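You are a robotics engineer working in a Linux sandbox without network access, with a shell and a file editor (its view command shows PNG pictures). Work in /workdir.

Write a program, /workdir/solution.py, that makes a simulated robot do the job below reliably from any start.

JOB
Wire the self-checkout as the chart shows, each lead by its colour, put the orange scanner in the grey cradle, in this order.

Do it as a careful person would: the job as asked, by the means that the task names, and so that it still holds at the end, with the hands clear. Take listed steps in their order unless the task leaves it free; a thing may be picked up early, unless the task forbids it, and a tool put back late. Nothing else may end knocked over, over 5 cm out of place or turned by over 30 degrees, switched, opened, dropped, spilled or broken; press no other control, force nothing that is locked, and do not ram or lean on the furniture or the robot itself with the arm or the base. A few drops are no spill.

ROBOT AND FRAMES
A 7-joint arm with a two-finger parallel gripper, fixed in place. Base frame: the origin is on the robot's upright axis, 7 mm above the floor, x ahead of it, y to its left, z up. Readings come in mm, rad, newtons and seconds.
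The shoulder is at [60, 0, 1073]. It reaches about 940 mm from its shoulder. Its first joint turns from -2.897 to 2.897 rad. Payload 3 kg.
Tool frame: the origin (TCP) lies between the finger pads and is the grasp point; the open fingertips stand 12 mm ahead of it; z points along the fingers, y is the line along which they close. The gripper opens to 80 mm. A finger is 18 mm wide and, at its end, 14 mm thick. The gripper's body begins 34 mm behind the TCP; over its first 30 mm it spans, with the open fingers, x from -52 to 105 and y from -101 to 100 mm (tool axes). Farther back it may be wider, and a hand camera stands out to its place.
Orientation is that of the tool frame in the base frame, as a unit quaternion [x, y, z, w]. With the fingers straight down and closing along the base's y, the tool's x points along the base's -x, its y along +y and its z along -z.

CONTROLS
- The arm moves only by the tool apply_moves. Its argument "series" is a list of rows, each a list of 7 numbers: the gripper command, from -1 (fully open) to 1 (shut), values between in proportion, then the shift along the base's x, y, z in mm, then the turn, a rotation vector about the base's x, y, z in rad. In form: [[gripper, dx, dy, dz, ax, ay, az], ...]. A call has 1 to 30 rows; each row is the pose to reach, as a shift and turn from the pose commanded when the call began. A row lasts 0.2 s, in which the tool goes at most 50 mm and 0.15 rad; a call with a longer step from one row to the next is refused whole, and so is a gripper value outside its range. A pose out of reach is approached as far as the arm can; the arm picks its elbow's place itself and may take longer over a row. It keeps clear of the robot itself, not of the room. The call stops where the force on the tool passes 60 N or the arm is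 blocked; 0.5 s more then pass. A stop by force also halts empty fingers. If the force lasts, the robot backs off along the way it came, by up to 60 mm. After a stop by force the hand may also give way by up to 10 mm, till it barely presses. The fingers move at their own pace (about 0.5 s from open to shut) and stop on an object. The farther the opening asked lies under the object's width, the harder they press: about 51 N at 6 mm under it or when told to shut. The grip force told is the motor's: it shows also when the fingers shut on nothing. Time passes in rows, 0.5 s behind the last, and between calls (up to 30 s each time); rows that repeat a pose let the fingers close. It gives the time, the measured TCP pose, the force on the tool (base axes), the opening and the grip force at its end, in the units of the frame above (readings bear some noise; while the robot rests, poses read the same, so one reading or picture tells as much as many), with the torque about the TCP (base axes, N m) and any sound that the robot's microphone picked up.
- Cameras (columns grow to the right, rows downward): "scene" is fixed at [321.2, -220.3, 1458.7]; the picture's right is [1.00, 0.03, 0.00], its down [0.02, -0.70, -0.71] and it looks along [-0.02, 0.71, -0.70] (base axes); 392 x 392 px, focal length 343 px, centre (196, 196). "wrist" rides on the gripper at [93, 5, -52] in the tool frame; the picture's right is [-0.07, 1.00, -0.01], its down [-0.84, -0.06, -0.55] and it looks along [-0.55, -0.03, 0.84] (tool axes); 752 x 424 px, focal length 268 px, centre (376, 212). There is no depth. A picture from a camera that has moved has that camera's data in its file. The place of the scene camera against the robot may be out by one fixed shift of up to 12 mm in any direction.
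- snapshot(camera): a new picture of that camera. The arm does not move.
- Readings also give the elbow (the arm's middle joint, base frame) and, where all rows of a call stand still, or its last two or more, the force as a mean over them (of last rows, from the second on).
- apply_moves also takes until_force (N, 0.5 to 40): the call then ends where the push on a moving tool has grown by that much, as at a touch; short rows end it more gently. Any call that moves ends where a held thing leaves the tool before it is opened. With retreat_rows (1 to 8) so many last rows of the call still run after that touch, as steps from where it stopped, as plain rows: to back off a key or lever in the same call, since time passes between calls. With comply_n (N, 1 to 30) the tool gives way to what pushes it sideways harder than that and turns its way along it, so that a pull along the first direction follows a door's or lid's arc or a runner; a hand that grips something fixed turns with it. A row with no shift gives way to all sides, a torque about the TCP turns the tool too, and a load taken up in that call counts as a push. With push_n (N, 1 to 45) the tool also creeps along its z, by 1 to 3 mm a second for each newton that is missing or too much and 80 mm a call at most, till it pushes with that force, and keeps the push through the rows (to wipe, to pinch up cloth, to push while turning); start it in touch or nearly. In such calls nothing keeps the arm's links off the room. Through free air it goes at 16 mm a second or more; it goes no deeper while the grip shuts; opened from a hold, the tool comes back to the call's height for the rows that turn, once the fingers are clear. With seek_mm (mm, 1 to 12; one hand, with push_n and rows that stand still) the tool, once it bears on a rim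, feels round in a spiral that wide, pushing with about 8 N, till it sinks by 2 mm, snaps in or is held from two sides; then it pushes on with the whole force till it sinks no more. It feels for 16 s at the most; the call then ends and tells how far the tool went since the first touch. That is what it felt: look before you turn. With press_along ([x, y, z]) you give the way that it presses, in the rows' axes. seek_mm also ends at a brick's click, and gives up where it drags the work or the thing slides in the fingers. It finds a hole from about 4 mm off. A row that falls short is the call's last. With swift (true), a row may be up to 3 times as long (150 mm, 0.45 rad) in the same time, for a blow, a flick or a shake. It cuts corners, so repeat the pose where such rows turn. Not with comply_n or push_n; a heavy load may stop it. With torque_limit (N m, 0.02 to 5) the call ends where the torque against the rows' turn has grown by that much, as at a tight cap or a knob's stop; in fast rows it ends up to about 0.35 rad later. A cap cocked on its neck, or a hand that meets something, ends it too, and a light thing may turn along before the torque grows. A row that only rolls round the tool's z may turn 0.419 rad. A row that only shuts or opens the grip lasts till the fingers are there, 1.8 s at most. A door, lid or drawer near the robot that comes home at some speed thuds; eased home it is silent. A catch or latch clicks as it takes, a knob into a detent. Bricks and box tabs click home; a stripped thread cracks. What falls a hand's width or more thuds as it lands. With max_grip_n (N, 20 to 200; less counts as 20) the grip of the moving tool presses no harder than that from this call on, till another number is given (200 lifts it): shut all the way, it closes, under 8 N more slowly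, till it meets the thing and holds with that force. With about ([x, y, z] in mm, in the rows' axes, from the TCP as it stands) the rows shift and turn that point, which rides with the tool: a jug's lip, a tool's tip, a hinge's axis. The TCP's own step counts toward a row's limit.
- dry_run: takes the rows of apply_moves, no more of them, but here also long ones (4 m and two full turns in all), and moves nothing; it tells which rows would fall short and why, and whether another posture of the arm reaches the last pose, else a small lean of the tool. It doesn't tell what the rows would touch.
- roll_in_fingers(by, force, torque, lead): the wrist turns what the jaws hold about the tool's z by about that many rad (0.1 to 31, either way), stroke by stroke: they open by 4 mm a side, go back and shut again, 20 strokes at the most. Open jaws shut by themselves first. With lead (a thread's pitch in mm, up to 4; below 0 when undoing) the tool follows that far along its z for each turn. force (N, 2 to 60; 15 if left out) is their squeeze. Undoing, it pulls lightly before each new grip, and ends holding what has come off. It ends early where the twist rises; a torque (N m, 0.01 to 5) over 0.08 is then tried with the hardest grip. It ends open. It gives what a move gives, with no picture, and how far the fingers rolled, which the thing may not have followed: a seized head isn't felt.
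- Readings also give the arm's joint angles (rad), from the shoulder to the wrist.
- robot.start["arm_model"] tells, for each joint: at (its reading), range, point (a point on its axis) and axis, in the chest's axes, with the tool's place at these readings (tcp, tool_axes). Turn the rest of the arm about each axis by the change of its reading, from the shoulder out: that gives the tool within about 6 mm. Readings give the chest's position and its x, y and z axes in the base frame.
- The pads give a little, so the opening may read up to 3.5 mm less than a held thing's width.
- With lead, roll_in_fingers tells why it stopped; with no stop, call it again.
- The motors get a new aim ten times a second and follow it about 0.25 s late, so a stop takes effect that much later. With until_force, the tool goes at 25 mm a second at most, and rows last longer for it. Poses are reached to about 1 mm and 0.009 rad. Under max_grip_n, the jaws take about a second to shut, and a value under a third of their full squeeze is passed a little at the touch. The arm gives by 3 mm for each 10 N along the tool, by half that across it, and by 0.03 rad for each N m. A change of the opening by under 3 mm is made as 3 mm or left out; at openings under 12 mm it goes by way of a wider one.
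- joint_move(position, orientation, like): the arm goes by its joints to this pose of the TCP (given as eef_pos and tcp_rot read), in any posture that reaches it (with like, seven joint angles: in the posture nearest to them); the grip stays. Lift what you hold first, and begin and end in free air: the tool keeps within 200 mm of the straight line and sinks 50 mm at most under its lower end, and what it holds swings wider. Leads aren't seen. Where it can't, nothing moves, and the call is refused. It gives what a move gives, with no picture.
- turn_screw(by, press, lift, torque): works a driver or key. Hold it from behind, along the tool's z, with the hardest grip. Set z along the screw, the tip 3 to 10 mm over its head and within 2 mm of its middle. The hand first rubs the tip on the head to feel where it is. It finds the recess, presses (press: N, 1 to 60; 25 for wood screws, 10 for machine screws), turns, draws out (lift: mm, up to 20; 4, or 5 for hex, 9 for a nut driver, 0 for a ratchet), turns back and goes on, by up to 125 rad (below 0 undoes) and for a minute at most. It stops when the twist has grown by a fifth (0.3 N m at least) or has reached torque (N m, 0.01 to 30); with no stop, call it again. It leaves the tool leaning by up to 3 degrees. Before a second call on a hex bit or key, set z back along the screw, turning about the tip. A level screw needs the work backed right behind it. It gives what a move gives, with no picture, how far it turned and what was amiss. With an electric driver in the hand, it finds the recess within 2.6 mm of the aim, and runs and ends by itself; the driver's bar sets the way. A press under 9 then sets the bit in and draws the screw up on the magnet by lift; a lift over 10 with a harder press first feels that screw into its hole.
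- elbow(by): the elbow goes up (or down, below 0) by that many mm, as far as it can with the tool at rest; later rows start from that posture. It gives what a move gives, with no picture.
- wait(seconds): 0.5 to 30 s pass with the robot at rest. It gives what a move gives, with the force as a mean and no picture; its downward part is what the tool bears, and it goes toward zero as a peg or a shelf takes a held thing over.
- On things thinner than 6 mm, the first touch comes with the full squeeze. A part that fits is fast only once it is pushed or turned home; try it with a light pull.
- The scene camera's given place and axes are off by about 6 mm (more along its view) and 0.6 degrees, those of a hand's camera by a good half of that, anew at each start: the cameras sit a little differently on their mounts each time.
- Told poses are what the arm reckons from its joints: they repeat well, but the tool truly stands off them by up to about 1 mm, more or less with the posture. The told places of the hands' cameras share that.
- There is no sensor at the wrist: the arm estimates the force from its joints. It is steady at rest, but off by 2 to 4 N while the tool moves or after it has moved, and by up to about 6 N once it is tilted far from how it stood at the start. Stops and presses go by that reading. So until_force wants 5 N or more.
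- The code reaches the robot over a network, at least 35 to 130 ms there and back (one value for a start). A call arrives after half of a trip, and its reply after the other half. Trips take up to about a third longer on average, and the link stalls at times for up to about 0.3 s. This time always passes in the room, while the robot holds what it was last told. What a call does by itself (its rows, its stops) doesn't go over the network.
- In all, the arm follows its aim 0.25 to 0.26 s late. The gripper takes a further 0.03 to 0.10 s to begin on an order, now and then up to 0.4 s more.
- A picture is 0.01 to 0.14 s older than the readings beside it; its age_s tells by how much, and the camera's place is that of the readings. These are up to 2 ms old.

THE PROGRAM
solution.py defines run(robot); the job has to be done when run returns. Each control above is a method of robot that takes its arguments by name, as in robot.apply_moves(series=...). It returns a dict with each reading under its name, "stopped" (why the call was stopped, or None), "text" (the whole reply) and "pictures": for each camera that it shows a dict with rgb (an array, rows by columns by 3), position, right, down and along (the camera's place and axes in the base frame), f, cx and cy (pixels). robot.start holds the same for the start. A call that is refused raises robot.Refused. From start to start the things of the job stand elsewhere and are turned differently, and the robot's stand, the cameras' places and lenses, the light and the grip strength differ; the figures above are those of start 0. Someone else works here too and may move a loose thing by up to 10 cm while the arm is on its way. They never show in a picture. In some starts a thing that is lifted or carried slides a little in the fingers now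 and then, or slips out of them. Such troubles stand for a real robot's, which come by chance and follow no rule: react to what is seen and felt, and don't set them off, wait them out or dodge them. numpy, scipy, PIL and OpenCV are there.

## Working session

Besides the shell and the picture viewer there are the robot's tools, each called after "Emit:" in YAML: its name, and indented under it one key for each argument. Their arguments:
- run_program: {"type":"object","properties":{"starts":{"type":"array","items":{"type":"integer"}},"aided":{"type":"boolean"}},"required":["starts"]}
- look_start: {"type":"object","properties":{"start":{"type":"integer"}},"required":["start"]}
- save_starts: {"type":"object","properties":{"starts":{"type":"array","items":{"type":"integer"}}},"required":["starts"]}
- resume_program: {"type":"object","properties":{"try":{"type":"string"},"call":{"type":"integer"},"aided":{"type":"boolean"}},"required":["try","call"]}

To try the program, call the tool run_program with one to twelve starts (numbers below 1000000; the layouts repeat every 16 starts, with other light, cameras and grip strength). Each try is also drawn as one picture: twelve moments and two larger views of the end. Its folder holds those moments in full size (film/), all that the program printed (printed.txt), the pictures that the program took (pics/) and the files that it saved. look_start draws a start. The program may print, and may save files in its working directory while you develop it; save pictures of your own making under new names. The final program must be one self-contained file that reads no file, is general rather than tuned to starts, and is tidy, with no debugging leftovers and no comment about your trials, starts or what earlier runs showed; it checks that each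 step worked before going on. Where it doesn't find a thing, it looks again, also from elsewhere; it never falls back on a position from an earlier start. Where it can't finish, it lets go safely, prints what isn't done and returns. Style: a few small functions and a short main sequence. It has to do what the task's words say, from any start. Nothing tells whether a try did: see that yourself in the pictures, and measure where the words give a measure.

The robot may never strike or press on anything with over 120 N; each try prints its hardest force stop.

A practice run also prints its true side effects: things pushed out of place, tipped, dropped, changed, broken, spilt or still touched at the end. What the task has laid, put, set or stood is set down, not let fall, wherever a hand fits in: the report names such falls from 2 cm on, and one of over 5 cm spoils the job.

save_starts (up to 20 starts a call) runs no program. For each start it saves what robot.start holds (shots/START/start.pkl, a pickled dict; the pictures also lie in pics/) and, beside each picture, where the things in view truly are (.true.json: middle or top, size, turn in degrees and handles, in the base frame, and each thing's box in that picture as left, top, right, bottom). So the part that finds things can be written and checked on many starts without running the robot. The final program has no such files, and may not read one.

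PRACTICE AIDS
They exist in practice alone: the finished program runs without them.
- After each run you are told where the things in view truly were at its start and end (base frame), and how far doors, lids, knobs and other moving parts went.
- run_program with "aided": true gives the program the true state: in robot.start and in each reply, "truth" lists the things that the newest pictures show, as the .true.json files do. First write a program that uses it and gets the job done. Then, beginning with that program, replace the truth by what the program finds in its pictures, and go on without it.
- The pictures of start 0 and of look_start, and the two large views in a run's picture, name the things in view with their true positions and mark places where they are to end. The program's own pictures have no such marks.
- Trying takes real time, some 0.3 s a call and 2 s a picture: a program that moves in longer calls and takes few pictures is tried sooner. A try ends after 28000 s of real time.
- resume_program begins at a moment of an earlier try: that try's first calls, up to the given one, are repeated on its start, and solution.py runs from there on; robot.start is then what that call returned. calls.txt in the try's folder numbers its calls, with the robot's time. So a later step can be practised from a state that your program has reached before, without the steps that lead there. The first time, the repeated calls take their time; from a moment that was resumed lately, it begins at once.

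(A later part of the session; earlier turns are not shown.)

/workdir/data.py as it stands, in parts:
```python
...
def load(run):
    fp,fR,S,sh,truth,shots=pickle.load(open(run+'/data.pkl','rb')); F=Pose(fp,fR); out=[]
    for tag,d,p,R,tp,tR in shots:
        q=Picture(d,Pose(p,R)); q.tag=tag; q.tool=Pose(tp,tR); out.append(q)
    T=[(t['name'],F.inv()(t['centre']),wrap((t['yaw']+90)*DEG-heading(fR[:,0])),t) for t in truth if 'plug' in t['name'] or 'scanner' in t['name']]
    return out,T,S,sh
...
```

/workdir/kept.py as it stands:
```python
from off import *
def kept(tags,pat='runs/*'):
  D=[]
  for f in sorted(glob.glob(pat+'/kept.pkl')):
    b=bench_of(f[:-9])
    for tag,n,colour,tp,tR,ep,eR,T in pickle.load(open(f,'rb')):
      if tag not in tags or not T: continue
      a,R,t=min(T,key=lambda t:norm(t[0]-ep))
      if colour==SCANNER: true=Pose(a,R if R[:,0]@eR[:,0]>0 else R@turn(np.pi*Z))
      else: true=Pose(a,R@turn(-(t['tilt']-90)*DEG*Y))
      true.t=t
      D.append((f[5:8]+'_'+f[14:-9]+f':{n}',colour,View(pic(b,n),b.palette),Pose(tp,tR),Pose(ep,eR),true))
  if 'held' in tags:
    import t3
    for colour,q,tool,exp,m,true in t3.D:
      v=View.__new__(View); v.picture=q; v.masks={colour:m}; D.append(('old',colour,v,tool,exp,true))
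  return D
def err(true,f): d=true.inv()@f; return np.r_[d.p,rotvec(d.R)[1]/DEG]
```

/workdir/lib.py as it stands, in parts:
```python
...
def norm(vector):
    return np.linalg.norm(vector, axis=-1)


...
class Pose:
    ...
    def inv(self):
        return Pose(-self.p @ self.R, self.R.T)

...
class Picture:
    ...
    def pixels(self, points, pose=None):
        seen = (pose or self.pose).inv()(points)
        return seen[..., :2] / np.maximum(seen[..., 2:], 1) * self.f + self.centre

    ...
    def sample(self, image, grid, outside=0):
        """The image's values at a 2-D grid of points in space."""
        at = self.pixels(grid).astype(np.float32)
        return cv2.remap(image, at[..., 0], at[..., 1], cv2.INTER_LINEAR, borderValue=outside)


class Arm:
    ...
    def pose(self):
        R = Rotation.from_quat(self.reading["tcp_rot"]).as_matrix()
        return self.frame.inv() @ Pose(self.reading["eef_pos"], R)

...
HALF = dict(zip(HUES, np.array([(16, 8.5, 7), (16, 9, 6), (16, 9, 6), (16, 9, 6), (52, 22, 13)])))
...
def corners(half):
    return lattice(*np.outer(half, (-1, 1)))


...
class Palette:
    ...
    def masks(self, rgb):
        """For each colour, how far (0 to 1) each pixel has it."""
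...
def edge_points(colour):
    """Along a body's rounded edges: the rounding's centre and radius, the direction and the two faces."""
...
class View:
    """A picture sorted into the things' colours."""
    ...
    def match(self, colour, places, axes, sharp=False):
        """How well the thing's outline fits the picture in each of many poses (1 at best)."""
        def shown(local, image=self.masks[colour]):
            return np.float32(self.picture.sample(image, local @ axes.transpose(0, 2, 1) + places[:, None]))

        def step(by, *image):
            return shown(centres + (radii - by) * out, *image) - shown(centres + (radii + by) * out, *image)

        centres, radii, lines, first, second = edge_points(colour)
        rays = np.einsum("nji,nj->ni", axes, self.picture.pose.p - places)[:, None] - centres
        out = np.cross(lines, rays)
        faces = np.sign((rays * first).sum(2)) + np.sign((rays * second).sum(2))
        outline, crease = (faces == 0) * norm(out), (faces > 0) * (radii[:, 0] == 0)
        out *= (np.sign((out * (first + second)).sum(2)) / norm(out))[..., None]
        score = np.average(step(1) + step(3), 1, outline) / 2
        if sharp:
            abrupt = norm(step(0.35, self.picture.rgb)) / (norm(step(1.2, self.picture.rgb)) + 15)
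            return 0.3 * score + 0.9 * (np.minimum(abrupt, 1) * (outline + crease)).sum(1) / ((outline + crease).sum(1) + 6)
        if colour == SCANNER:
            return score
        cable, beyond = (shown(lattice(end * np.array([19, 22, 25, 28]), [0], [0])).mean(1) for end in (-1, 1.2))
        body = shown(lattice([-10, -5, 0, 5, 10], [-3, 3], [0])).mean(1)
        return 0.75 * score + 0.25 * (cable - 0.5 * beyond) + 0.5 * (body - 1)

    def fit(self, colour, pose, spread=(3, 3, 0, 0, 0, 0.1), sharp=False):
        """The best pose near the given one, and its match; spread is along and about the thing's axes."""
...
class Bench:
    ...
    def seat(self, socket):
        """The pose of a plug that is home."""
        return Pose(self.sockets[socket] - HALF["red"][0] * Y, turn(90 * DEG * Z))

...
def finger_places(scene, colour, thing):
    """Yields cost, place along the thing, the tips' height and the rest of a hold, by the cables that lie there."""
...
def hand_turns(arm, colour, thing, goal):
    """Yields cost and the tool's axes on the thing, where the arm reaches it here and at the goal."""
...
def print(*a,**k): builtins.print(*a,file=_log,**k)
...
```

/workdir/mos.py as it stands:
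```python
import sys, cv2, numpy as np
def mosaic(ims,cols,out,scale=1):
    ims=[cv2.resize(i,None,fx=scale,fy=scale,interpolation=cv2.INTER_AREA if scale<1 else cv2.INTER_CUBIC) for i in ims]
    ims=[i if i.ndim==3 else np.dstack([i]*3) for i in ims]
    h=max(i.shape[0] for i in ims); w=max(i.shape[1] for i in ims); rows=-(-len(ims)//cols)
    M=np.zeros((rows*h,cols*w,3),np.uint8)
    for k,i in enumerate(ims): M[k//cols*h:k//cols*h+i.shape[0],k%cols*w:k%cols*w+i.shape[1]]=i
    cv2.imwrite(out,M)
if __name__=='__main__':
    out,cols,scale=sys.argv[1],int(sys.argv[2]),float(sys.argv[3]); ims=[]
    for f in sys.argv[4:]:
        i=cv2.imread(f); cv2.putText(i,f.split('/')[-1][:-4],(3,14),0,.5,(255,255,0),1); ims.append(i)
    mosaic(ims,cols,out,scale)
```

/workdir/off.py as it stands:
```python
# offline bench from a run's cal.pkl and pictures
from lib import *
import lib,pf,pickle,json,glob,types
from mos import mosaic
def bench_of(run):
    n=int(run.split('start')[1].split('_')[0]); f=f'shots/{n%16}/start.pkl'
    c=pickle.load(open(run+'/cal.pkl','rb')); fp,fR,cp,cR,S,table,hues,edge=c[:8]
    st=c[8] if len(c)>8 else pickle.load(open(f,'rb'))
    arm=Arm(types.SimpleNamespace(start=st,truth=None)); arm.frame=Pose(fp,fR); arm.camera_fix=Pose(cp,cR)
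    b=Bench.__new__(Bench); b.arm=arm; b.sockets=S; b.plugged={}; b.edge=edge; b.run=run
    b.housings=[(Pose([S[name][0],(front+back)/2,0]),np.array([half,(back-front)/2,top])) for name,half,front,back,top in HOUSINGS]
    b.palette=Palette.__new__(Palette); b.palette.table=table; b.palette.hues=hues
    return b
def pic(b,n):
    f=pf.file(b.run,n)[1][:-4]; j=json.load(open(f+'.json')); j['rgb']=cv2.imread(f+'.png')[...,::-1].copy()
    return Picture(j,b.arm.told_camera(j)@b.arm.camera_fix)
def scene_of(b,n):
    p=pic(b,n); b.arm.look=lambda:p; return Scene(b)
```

View /workdir/v/a.png

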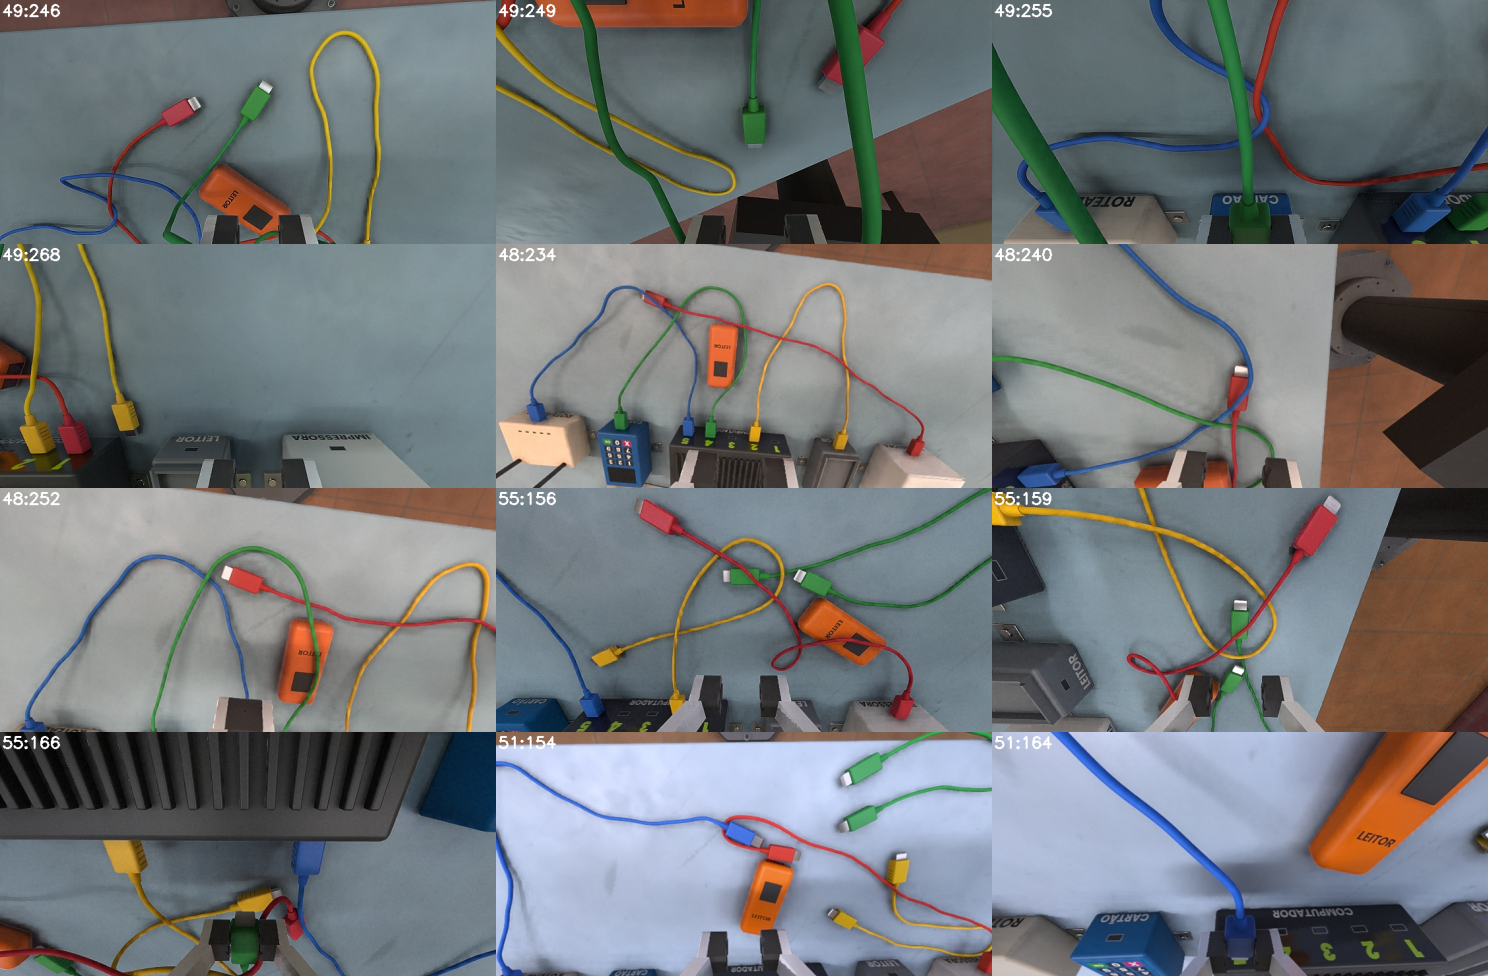

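```bash
cd /workdir && cat > t8.py <<'E'
from off import *
import re
for f in sorted(glob.glob('runs/01[34]*/kept.pkl')):
    L=open(f[:-8]+'log.txt').read().split('\n'); hov=None
    for tag,n,c,tp,tR,ep,eR,T in pickle.load(open(f,'rb')):
        if not T: continue
        a,R,t=min(T,key=lambda t:norm(t[0]-ep))
        if tag=='hover': hov=t['tilt']; continue
        i=[k for k,l in enumerate(L) if l.startswith(f'   #{n} ')][0]
        nxt=[l for l in L[i:] if l.startswith(('PUSH','SETD'))][0]; sc=re.findall(r'pitch (\S+) score (\S+) true-off (.*?\])',L[i+1]+L[i+2])
        if c=='blue' or not nxt.endswith('1') and c!='orange' or abs(t['tilt']-90)>4 and c!='orange' or 'SLID' in L[i+3]: print(f[14:16],n,c[0],'hover',hov,'held',t['tilt'],*[' '.join(s).replace(',','') for s in sc],'|',re.sub(r'(\.\d)\d',r'\1',nxt[4:]))
E
python3 t8.py;  awk '/#90 /,/#106 /' runs/014_start51/log.txt | ./lg | cut -c1-130
```

```text
34 49 b hover 90 held 94 0.2 0.00 [-0.5 0.3 -0.8] 3.5 0.63 [-1.6 0.3 -0.4] |  [ 1.1 -0.2  0.5 ] 1
34 73 b hover 86 held 87 0.2 0.00 [-1.4 0.0 0.7] -1.8 0.72 [-0.3 0.1 -0.9] |  [ 0.4 -2.4  0.6] 0
34 82 b hover 86 held 84 -0.7 0.00 [-1.0 0.4 0.6] -3.6 0.68 [0.8 0.5 -0.7] |  [-0.0 -0.4 -0.3 ] 1
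37 51 b hover 90 held 90 0.0 0.00 [-0.3 -0.6 -0.8] -0.3 0.75 [0.7 -0.5 -1.4] |  [ 0.5  0.9 -0.4] 1
37 106 b hover 85 held 85 -0.0 0.00 [-0.9 -0.0 0.2] -19.0 0.75 [-0.3 0.2 2.9] |  [ 1.0 -6.6  0.  ] 0
37 116 b hover 85 held 105 0.0 0.00 [-0.8 -0.4 4.1] -0.7 0.71 [-2.1 -0.5 4.0] |  [ 1.1 -6.4  -9.9] 0
37 143 b hover 89 held 89 -0.1 0.00 [-0.7 -1.0 -0.5] 1.1 0.69 [-0.4 -0.9 -0.4] |  [0.2 0.7 0.7 ] 1
39 61 b hover 90 held 90 -0.1 0.00 [-1.8 0.5 0.1] 0.2 0.89 [-1.0 0.1 -0.3] |  [ 0.3  1.9 -0.2 ] 1
39 97 b hover 90 held 90 0.0 0.00 [-0.4 1.1 -0.1] 0.8 0.85 [-1.3 0.5 -0.4] |  [ 0.6  1.0 -0.0] 1
48 51 b hover 90 held 90 -0.1 0.98 [-1.0 -0.1 -0.5] -1.0 0.98 [-0.1 0.2 -1.1] |  [-0.0  0.8  0.0] 1
48 86 b hover 90 held 90 -0.1 0.94 [-0.9 0.1 -0.9] -1.3 0.94 [0.4 0.7 -1.7] |  [-0.2  0.6  0.2] 1
49 92 b hover 90 held 90 0.2 0.99 [-1.6 -0.2 -0.3] -0.2 0.99 [-1.8 -0.5 0.7] |  [0.7 1.0 0.1 ] 1
49 112 b hover 90 held 90 -0.0 1.04 [-1.0 -0.1 -0.5] 1.3 1.05 [-2.3 -0.5 0.2] |  [0.6 0.5 0.5] 1
49 156 g hover 82 held 82 0.0 0.88 [0.7 -0.3 1.3] -5.7 0.93 [-0.6 0.0 0.2] |  [-0.4 -3.4  0.4 ] 0
49 166 g hover 82 held 80 -2.0 0.86 [0.7 -0.6 1.7] -8.4 0.95 [-0.4 -0.1 1.1] |  [ 0.0  0.4 -0.8 ] 1
50 49 b hover 90 held 90 -0.1 0.91 [-0.6 0.1 -0.0] 0.2 0.91 [-0.7 -0.2 0.2] |  [ 0.5  1.7 -0.0] 1
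50 69 b hover 89 held 89 0.1 0.95 [-0.8 -0.3 0.4] 0.0 0.96 [1.6 -0.5 -0.5] |  [0.3 1.7 0.1] 1
51 90 b hover 90 held 90 0.3 0.74 [-1.0 0.1 -0.8] -0.6 0.74 [-0.8 0.4 -1.2] |  [ 0.4 -2.9  0.4] 0
51 99 b hover 90 held 89 -0.5 0.75 [-0.2 0.3 -0.2] 0.8 0.75 [0.2 0.2 -0.2] |  [ 0.2 -1.7  0.3] 0
51 126 b hover 90 held 90 -0.1 0.75 [-0.0 0.0 -0.5] -0.8 0.75 [-0.2 0.2 -0.4] |  [ 2.6 -0.6 -1.3 ] 1
51 164 b hover 90 held 90 0.2 0.97 [0.6 -0.1 0.7] -0.2 0.97 [0.1 0.3 -0.0] |  [ 2.4 -3.6 -1.7 ] 0
51 174 b hover 90 held 96 4.5 0.78 [1.4 -0.7 -4.0] 10.3 0.89 [-0.5 -0.4 -2.4] | OWN [-0.3  7.2 -0.6]
51 195 b hover 90 held 90 0.2 0.88 [-0.6 0.2 -1.5] -0.0 0.88 [-0.8 0.2 -0.7] |  [-0.1  0.7  0.7] 1
51 216 g hover 90 held 95 0.2 0.72 [-0.5 -0.1 -0.8] 7.4 0.84 [-1.9 -0.4 -0.2] |  [ 1.8 -4.6 -2.6 ] 0
51 226 g hover 90 held 99 8.7 0.88 [0.2 -0.3 0.2] 11.6 0.88 [-0.9 -0.4 0.0] |  [-1.0 -0.0  1.8 ] 1
52 90 b hover 90 held 90 -0.3 0.99 [0.1 0.6 -1.1] -1.2 0.99 [0.5 0.4 -1.4] |  [0.3 1.0 0.0] 1
52 165 b hover 90 held 121 -0.2 0.79 [1.3 0.8 -4.2] 18.9 0.90 [4.4 0.2 -5.7] |  [ 0.9 -2.3 -9.6] 0
52 174 b hover 90 held 129 -4.0 0.69 [-9.2 0.5 -1.1] 23.0 0.80 [-2.5 0.4 -0.3] |  [ 0.8 -0.8 -4.5] 0
52 201 b hover 99 held 99 0.2 0.72 [-2.8 0.1 1.6] 8.4 0.93 [0.4 -0.0 -0.9] |  [0.3 1.0 0.1] 1
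54 124 b hover 90 held 90 0.1 0.88 [-0.8 0.7 -0.5] 0.0 0.88 [-0.6 0.9 -1.0] |  [ 0.0  1.0 -0.3] 1
54 144 b hover 82 held 85 -0.1 0.88 [-2.7 0.5 0.2] -3.9 0.89 [-0.5 0.7 -0.8] |  [-0.0 -1.7  0.7 ] 0
54 153 b hover 82 held 85 -0.2 0.91 [-2.8 0.1 0.4] 3.6 0.86 [-1.4 0.1 -1.6] |  [-0.0  0.3  0.2 ] 0
54 180 b hover 81 held 82 0.2 0.78 [-2.7 0.2 1.8] -15.9 0.89 [0.5 0.0 3.2] |  [ 0.0 -3.6  1.2 ] 0
54 189 b hover 81 held 82 -0.4 0.84 [-3.0 -0.5 1.9] -8.7 0.95 [-0.0 -0.0 -0.4] |  [-0.2  0.4  0.3] 1
55 62 b hover 90 held 90 0.1 1.04 [-0.2 0.1 -0.1] 0.0 1.04 [-0.8 -0.2 -0.2] |  [ 0.2  1.0 -0.2 ] 1
55 98 r hover 90 held 95 0.1 0.98 [-1.4 0.2 -0.2] 5.2 1.05 [-2.3 0.4 0.7] |  [-0.2  2.2  0.4 ] 1
55 120 b hover 90 held 90 0.1 0.93 [-1.1 -0.2 -0.4] 1.4 0.93 [-1.3 -0.4 -0.1] |  [ 0.4  1.4 -0.1] 1
55 166 g hover 90 held 90 -0.0 0.69 [-12.4 -0.4 -0.6] -0.2 0.97 [2.3 -0.5 1.7] | OWN [-0.4  0.1 -0.1]
55 313 y hover 90 held 90 0.2 0.81 [1.0 -0.2 1.1] 2.8 0.81 [0.4 0.1 1.2] |  [ 0.1 -8.2 -4.  ] 0
55 323 y hover 90 held 98 8.4 0.86 [1.5 0.4 0.8] 8.5 0.86 [0.4 0.4 -0.1] |  [-0.1  0.5  2.6 ] 1
56 69 b hover 90 held 90 0.1 0.95 [-1.0 -0.3 -0.9] 0.5 0.95 [-0.8 -0.3 -1.1] |  [ 0.3  1.0 -0.0] 1
56 135 b hover 90 held 94 -0.1 0.82 [1.2 0.2 -0.8] 4.0 0.84 [-0.6 0.2 0.2] |  [ 0.3 -1.9 -0.1] 0
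56 144 b hover 90 held 93 -1.3 0.78 [0.2 -0.0 -0.2] 10.8 0.84 [-1.0 0.2 -0.8] |  [ -7.7 -14.9   2.1 ] 0
56 172 b hover 90 held 90 0.1 0.88 [-0.4 0.5 -0.4] 1.3 0.89 [-0.8 0.3 -0.2] |  [0.2 1.0 0.3] 1
56 325 o hover 0 held 4 0.1 0.60 [0.4 0.1 -0.4] -0.4 0.76 [-8.4 0.2 2.4] | OWN [-0.2  0.3  8.2 ]
  ~expected blue at [344.3 -55.6 59.9] pitch 0.3 score 0.74 true-off [-1.0 0.1 -0.8] dyaw 0 tilt 90 h 14
  ~held blue at [344.5 -55.8 60.3] pitch -0.6 score 0.74 true-off [-0.8 0.4 -1.2] dyaw 0 tilt 90 h 14
   #91 apply t=149.2 p=[344.7 -39.3 51.6] F=[-1.0 2.0 2.2] w=16.2/36.9 2
   #92 apply t=150.6 p=[344.6 -34.5 36.9] F=[-0.3 0.7 2.3] w=16.2/37.0 {'until_force': 8} 4
   #93 apply t=153.0 p=[345.0 -26.7 37.7] F=[1.8 0.8 0.8] w=16.2/37.0 {'until_force': 9} 11 stopped in row 9:  changed by as much 
   #94 apply t=155.5 p=[345.4 -22.0 38.0] F=[-0.9 -0.3 1.2] w=16.2/36.9 {'until_force': 25} 9 stopped in row 9:  changed by as muc
   #95 apply t=158.2 p=[345.3 -21.9 38.1] F=[-0.0 -2.9 2.9] w=16.2/36.8 {'until_force': 40} 9 stopped in row 9:  changed by as muc
   #96 apply t=160.8 p=[345.3 -21.8 38.0] F=[-1.2 -5.4 4.4] w=16.2/36.4 {'until_force': 40} 11 stopped in row 10:  changed by as m
   #97 apply t=161.7 p=[345.3 -21.8 38.0] F=[1.0 -1.8 1.6] w=16.2/37.4 1
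PUSH [ 0.48 -2.94  0.47] 0
   #98 apply t=164.3 p=[344.8 -55.8 57.9] F=[1.0 1.0 0.4] w=16.2/37.3 10
  ~expected blue at [344.8 -52.8 50.3] pitch -0.5 score 0.75 true-off [-0.2 0.3 -0.2] dyaw 0 tilt 89 h 14
  ~held blue at [344.7 -53.2 50.3] pitch 0.8 score 0.75 true-off [0.2 0.2 -0.2] dyaw 0 tilt 89 h 14
   #100 apply t=165.8 p=[344.8 -38.2 52.3] F=[-2.3 2.7 -0.1] w=16.2/37.4 1
   #101 apply t=167.3 p=[344.6 -33.9 37.4] F=[0.4 2.1 0.9] w=16.2/36.7 {'until_force': 8} 4
   #102 apply t=169.4 p=[345.0 -27.3 37.6] F=[-0.9 0.7 0.0] w=16.2/36.6 {'until_force': 9} 11 stopped in row 7:  changed by as muc
   #103 apply t=171.9 p=[345.0 -22.0 37.6] F=[-0.0 1.4 1.7] w=16.2/36.9 {'until_force': 25} 9 stopped in row 9:  changed by as muc
   #104 apply t=174.6 p=[345.0 -21.8 37.9] F=[-1.8 -4.0 4.2] w=16.2/37.0 {'until_force': 40} 9 stopped in row 9:  changed by as mu
   #105 apply t=177.0 p=[345.1 -20.6 37.9] F=[-0.5 1.0 3.3] w=16.2/37.7 {'until_force': 40} 10 stopped in row 9:  changed by as mu
   #106 apply t=177.9 p=[345.1 -20.6 37.9] F=[-0.1 1.9 1.7] w=16.2/37.2 1
```

```bash
cd /workdir && cat > t9.py <<'E'
from kept import *
import sys,os
if not os.path.exists('/tmp/D.pkl'): pickle.dump([d for d in kept(['held'])],open('/tmp/D.pkl','wb'))
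D=pickle.load(open('/tmp/D.pkl','rb'))
def mk(wi,wo,bonus,floor):
  def match(self, colour, places, axes, sharp=False):
        def shown(local, image=self.masks[colour]):
            return np.float32(self.picture.sample(image, local @ axes.transpose(0, 2, 1) + places[:, None]))
        def step(by, *image):
            return shown(centres + (radii - by) * out, *image) - shown(centres + (radii + by) * out, *image)
        centres, radii, lines, first, second = edge_points(colour)
        rays = np.einsum("nji,nj->ni", axes, self.picture.pose.p - places)[:, None] - centres
        out = np.cross(lines, rays)
        faces = np.sign((rays * first).sum(2)) + np.sign((rays * second).sum(2))
        outline, crease = (faces == 0) * norm(out), (faces > 0) * (radii[:, 0] == 0)
        if NEW:
            crease = (faces > 0) * norm(out) * ((radii[:, 0] == 0)|(NEW>1)); outline=outline/100; crease=crease/100
        out *= (np.sign((out * (first + second)).sum(2)) / norm(out))[..., None]
        ins=np.average(sum(shown(centres+(radii-b)*out) for b in (1,3)),1,outline)/2
        outs=np.average(sum(shown(centres+(radii+b)*out) for b in (1,3)),1,outline)/2
        abrupt = norm(step(0.35, self.picture.rgb)) / (norm(step(1.2, self.picture.rgb)) + floor)
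        return wi*ins-wo*outs + 0.9 * (np.minimum(abrupt, 1) * (outline + crease)).sum(1) / ((outline + crease).sum(1) + bonus)
  return match
for NEW,*par in eval(sys.argv[1]):
    View.match=mk(*par); E=[]; bad=[]
    for n,c,v,tool,exp,true in D:
        if c=='orange' or true.R[:,0]@exp.R[:,0]<0: continue
        f,s=v.fit(c,exp,(5,.6,3,.01,.15,.01),True); e=err(true,f); tip=(true.inv()@f)(25*X)[2]; E.append([e[0],tip,e[3]])
        if abs(e[3])>5 or abs(tip)>2.6: bad.append(f'{n[4:]}{c[0]} {tip:.1f} {e[3]:.0f}')
    print(NEW,par,len(E),np.mean(E,0),np.std(E,0),bad,flush=True)
E
python3 - <<'E'
from lib import *
c=edge_points('blue'); print(np.unique(c[1][:,0],return_counts=True))
E
time python3 t9.py "[(0,.3,.3,6,15),(1,.3,.3,6,15),(1,.1,.4,10,15),(2,.1,.4,10,15),(2,.2,.4,20,15)]"
```

```text
(array([0., 2., 4.]), array([18, 36, 10]))
0 [0.3, 0.3, 6, 15] 121 [ 0.61  0.53 -0.61] [0.96 1.86 3.19] ['34:147y 4.2 -6', '37:106b -3.2 8', '37:116b -11.1 16', '51:174b 4.3 -4', '51:308y 4.1 -6', '52:165b 1.3 12', '52:174b -7.3 16', '54:153b 5.6 -9', '54:180b -6.5 8', '55:277g 1.7 -7', '56:144b 4.3 -8', 'y 3.5 -4', 'y 2.7 -4']
1 [0.3, 0.3, 6, 15] 121 [ 0.63  0.13 -0.04] [1.06 2.2  3.67] ['34:147y 3.6 -6', '37:106b -9.1 15', '37:116b -11.2 16', '37:299r -8.0 11', '51:308y 3.9 -6', '52:165b 1.2 12', '52:174b -7.9 17', '54:180b -8.1 11', '54:189b -7.3 11', '55:277g 1.7 -7', '56:144b 4.4 -8']
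1 [0.1, 0.4, 10, 15] 121 [ 0.76  0.53 -0.4 ] [1.01 1.85 3.45] ['34:147y 3.8 -6', '50:49b 2.5 -6', '50:210r -4.0 8', '51:174b 4.4 -4', '51:308y 3.9 -6', '52:165b 1.3 12', '52:174b -7.8 17', '52:343r -1.9 6', '54:153b 5.9 -10', '54:189b 6.2 -11', '55:277g -3.6 10', '56:144b 5.3 -9', 'b 10.4 -13', 'y -1.4 5', 'g -1.9 6']
2 [0.1, 0.4, 10, 15] 121 [0.78 0.09 0.68] [1.28 2.36 4.91] ['34:147y 3.6 -6', '34:225r -2.6 4', '49:134y -2.3 10', '49:351y 1.3 -5', '50:49b 2.5 -6', '50:89g -3.6 6', '50:148y -3.8 8', '50:167y 2.1 -6', '50:210r -4.0 8', '51:174b 4.4 -4', '51:216g -5.9 11', '51:272y -3.5 6', '51:308y -6.7 19', '51:344r -3.6 6', '52:165b 1.3 12', '52:174b -7.8 17', '52:281y -3.4 6', '52:301y 3.0 -5', '54:153b 5.9 -10', '54:189b 6.2 -11', '54:233y -4.0 8', '54:273y 1.5 -5', '55:166g -4.1 5', '55:277g -3.6 10', '56:144b 5.3 -9', 'b 10.4 -13', 'y -4.8 16', 'r -4.1 11', 'y 2.6 -5', 'y -3.8 13', 'g -2.9 5']
2 [0.2, 0.4, 20, 15] 121 [ 0.68  0.33 -0.31] [1.07 1.81 3.41] ['34:147y 3.7 -7', '37:116b -11.2 16', '48:143g 2.8 -2', '49:134y 2.2 -6', '50:148y -3.8 8', '50:167y 2.0 -6', '50:210r -4.0 8', '51:272y -3.6 6', '51:308y 1.0 -6', '52:165b 1.1 11', '52:174b -7.3 16', '54:189b 6.2 -11', '55:166g -2.9 1', '56:144b 4.4 -8', 'y 3.3 -4']
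real	2m33.584s
user	2m30.687s
sys	0m2.132s
```

```bash
cd /workdir && cat > t10.py <<'E'
from kept import *
D=pickle.load(open('/tmp/D.pkl','rb')); ims=[]
for n,c,v,tool,exp,true in D:
    if c!='orange': continue
    s0=v.fit(c,exp,(.7,.6,.5,.01,.015,.01),True)[1]
    f,s=v.fit(c,exp,(5,.6,3,.01,.15,.01),True); f2,s2=v.fit(c,exp,(5,.6,1,.01,.02,.01),True); f3,s3=v.fit(c,exp,(5,.6,2,.01,.05,.01)); s4=v.fit(c,exp,(.7,.6,.5,.01,.015,.01))[1]
    print(n,'nom',err(true,exp)[:3].round(1),round(s0,2),'fit',err(exp,f).round(1),round(s,2),err(exp,f2).round(1),round(s2,2),'blunt',err(exp,f3).round(1),round(s3,2),round(s4,2),true.t['size'])
    p=v.picture; im=p.rgb[...,::-1].copy()
    for pose,col in ((exp,(255,255,255)),(f,(255,0,0))):
        for u in p.pixels(pose(corners(HALF[c]))): cv2.circle(im,tuple(u.astype(int)),2,col,-1)
    im=im[60:380,226:526].copy(); cv2.putText(im,n,(3,20),0,.6,(255,255,255),1); ims.append(im)
mosaic(ims[-10:],5,'v/a.png',1)
E
python3 t10.py
```

```text
013_34:251 nom [-0.1 -0.2  0.6] 0.84 fit [ 0.8  0.1 -1.2  1.6] 0.84 [-1.3  0.  -1.3  0.1] 0.83 blunt [ 0.1  0.  -1.8  1.3] 0.89 0.86 [44.0, 104.0, 26.0]
013_37:327 nom [0.4 0.6 0.9] 0.64 fit [-0.7 -0.2 -1.4  0.2] 0.64 [-0.7 -0.2 -1.3  0.2] 0.64 blunt [ 0.2 -0.1 -2.1  0.6] 0.74 0.71 [44.0, 104.0, 26.0]
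013_39:300 nom [ 0.3 -0.2  0.3] 0.91 fit [-1.2 -0.3 -0.5  0.6] 0.91 [-1.2 -0.3 -0.5  0.6] 0.91 blunt [ 0.3 -0.3 -0.5  1.1] 0.91 0.9 [44.0, 104.0, 26.0]
014_48:289 nom [-1.  -0.  -0.3] 0.83 fit [-0.   0.4 -0.3 -0.3] 0.83 [-0.   0.4 -0.3 -0.3] 0.83 blunt [-0.8  0.1 -0.8 -1.5] 0.88 0.88 [44.0, 104.0, 26.0]
014_49:406 nom [-1.   0.4  0.3] 0.72 fit [-0.3 -0.  -1.8  0. ] 0.72 [-0.3 -0.  -1.8 -0. ] 0.72 blunt [ 1.4 -0.2 -3.7 -5.2] 0.81 0.71 [44.0, 104.0, 26.0]
014_50:237 nom [-0.6  0.3 -0. ] 0.91 fit [-0.9  0.2 -1.6  0.2] 0.92 [-0.9  0.2 -1.6  0.1] 0.92 blunt [-0.   0.  -1.9  0.7] 0.98 0.97 [44.0, 104.0, 26.0]
014_51:371 nom [-0.1  0.   0.6] 0.78 fit [-2.  -0.  -2.1  0.1] 0.79 [-2.  -0.  -2.1  0. ] 0.79 blunt [-0.4 -0.1 -2.2  0.4] 0.87 0.86 [44.0, 104.0, 26.0]
014_52:372 nom [-0.3 -1.2  0.1] 0.85 fit [ 0.3  0.1 -1.3  0.6] 0.85 [ 0.4  0.1 -1.3  0.6] 0.85 blunt [-0.3  0.  -1.7 -0.1] 0.9 0.89 [44.0, 104.0, 26.0]
014_54:69 nom [ 0.8 -0.4  0.5] 0.91 fit [-0.   0.5 -2.1  1. ] 0.94 [-0.2  0.5 -1.7  0.2] 0.93 blunt [-0.6  0.2 -0.9 -1.3] 0.95 0.94 [44.0, 104.0, 26.0]
014_54:323 nom [ 0.2 -0.2  0.9] 0.91 fit [-0.6  0.2 -1.6 -0.4] 0.91 [-0.5  0.2 -1.5 -0.4] 0.91 blunt [-1.2  0.3 -2.5  0.5] 0.77 0.73 [44.0, 104.0, 26.0]
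014_55:458 nom [ 0.1 -0.3  0.9] 0.83 fit [-1.9  0.1 -1.7 -0.3] 0.84 [-1.9  0.1 -1.7 -0.3] 0.84 blunt [ 0.2 -0.2 -1.3  0.3] 0.82 0.82 [44.0, 104.0, 26.0]
014_56:49 nom [ 0.8  0.3 -0.5] 0.77 fit [-1.7  0.4 -1.1 -1.1] 0.77 [-1.7  0.4 -1.1 -1.1] 0.77 blunt [-1.4  0.5 -1.6 -0.7] 0.91 0.91 [44.0, 104.0, 26.0]
014_56:325 nom [-0.4 -0.1  0.4] 0.6 fit [ 8.7 -0.1 -2.9  0.5] 0.76 [ 8.9 -0.2 -2.6  0.3] 0.75 blunt [ 1.  -0.4 -4.4 -2.7] 0.84 0.69 [44.0, 104.0, 26.0]
```

View /workdir/v/a.png

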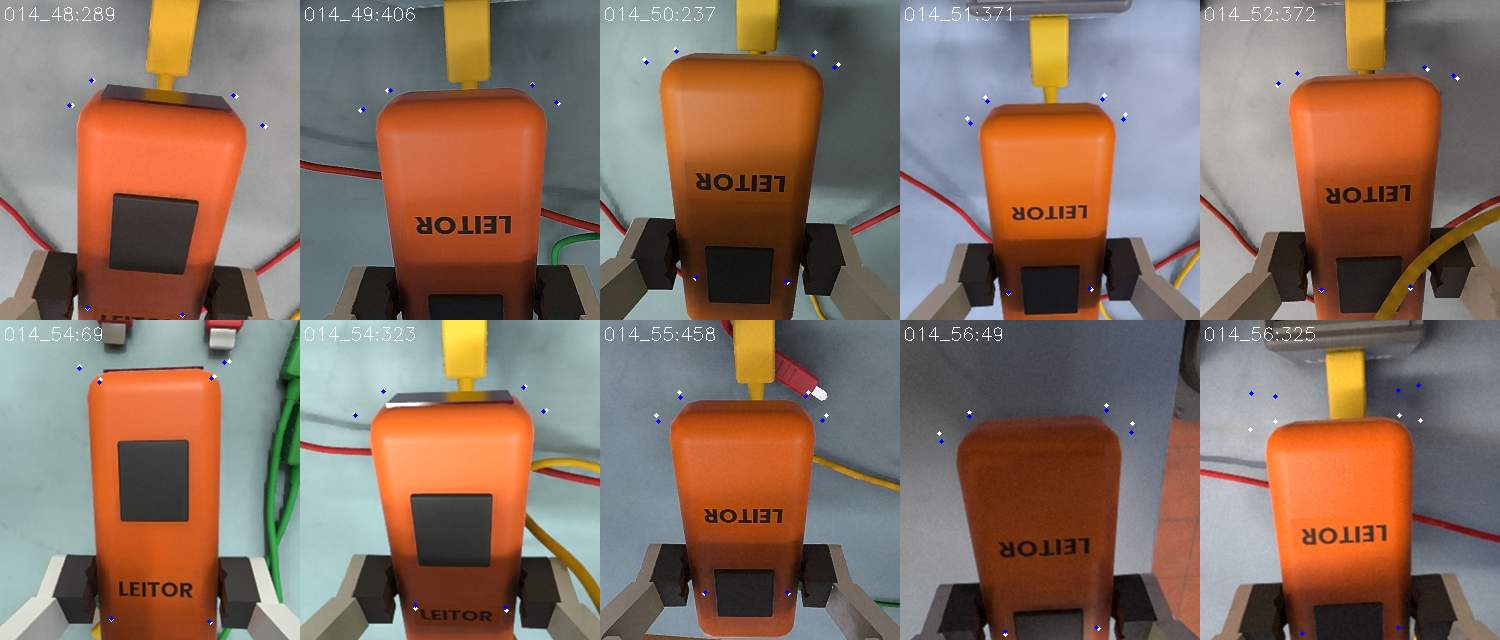

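```bash
cd /workdir && head -20 src/x4.py | cut -c1-150; cat pf.py; sed -n 296,300p runs/014_start49/calls.txt | cut -c1-200; cat > t7.py <<'E'
from off import *
b=bench_of('runs/014_start49'); b.touched=[]; b.plugged={'port 5':'blue','router':'blue'}
s=scene_of(b,145); p=min(s.things['green'],key=lambda p:p.p[1]); print(b.arm.shoulder)
print(sorted(finger_places(s,'green',p))[:4])
for k in ('card terminal','port 4'): print(k,[(round(c),R[0,0].round(2)) for c,R in hand_turns(b.arm,'green',p,b.seat(k))])
E
python3 t7.py
```

```text
def run(robot):
    robot=Logged(robot); arm=robot.arm=Arm(robot)
    find_bench(arm); S=survey(arm); print('FRAME',arm.frame.p,heading(arm.frame.R[:,0])/DEG,'FIX',arm.camera_fix.p,rotvec(arm.camera_fix.R)/DEG); prin
    shots=[]
    def shot(tag):
        p=arm.look(); shots.append((tag,dict(rgb=p.rgb,f=p.f,cx=p.centre[0]+.5,cy=p.centre[1]+.5),p.pose.p,p.pose.R,arm.pose.p,arm.pose.R))
    def get(name):
        robot.snapshot(camera='scene'); a=robot.truth; robot.snapshot(camera='wrist')
        robot.truth=max((a,robot.truth),key=lambda T:sum(t['name']==name for t in T))
        out=[(arm.frame.inv()(t['centre']),wrap((t['yaw']+90)*DEG-heading(arm.frame.R[:,0])),t['tilt'],t['foot_top_z']) for t in robot.truth if t['nam
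        print(name,[(c.round().tolist(),round(y/DEG),t,z[1]-z[0]) for c,y,t,z in out]); return out
    def slide(name,k,yaw,tilt,op,by,rot,relax=0,**kw):
        print('==SLIDE',name,tilt,op,by,rot)
        c,y,_,_=get(name)[k]; tilt*=DEG; low=12*np.cos(tilt)+9*np.sin(tilt)
        yaw=y if yaw is None else yaw*DEG
        arm.grip(op); g=Pose(c*[1,1,0]+(low+12)*Z,hand(yaw,tilt))
        arm.travel(g.shifted(70*Z)); arm.move(g.shifted(10*Z)); arm.move(g.shifted(-6*Z),step=1.5,until_force=5)
        p=arm.pose.shifted(relax*Z); arm.move(Pose(p.p+by,turn(rot*DEG*Z)@p.R),step=6,**kw); shot('slid')
        arm.move(arm.pose.shifted(70*Z)); get(name)
    arm.travel(arm.aimed([0,-180,0],hand(90*DEG,25*DEG),330)); sc=get('orange scanner')[0]
import re,glob,functools
@functools.cache
def files(run):
    ns=[int(m[1]) for m in re.finditer(r'#(\d+) snap wrist',open(run+'/log.txt').read())]
    fs=sorted(glob.glob(run+'/pics/*_wrist.png'),key=lambda f:int(f.split('/')[-1].split('_')[0]))
    return dict(zip(ns,fs[-len(ns):]))
def file(run,n):
    F=files(run); n=max(k for k in F if k<=n); return n,F[n]
296 485.2 s apply_moves
297 486.2 s apply_moves
298 487.2 s apply_moves
299 488.8 s apply_moves
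300 491.2 s joint_move
  scene r(91,-216,-154/95) g(-160,-275,-28/99) g(-169,-232,-50/88) o(26,-110,-38/95)
[ -55.55 -597.89  334.1 ]
[(np.float64(3.5382308959960938), -3, 1.2, (np.float64(30.0), 0, [])), (np.float64(4.789930582046509), -3, 1.2, (np.float64(24.0), 0, [])), (np.float64(6.0), 1, 1.2, (np.float64(30.0), 0, [])), (np.float64(6.066514790058136), -3, 1.2, (np.float64(30.0), 12, []))]
card terminal []
port 4 [(19, np.float64(1.0)), (15, np.float64(0.98)), (18, np.float64(0.95)), (22, np.float64(0.88))]
```

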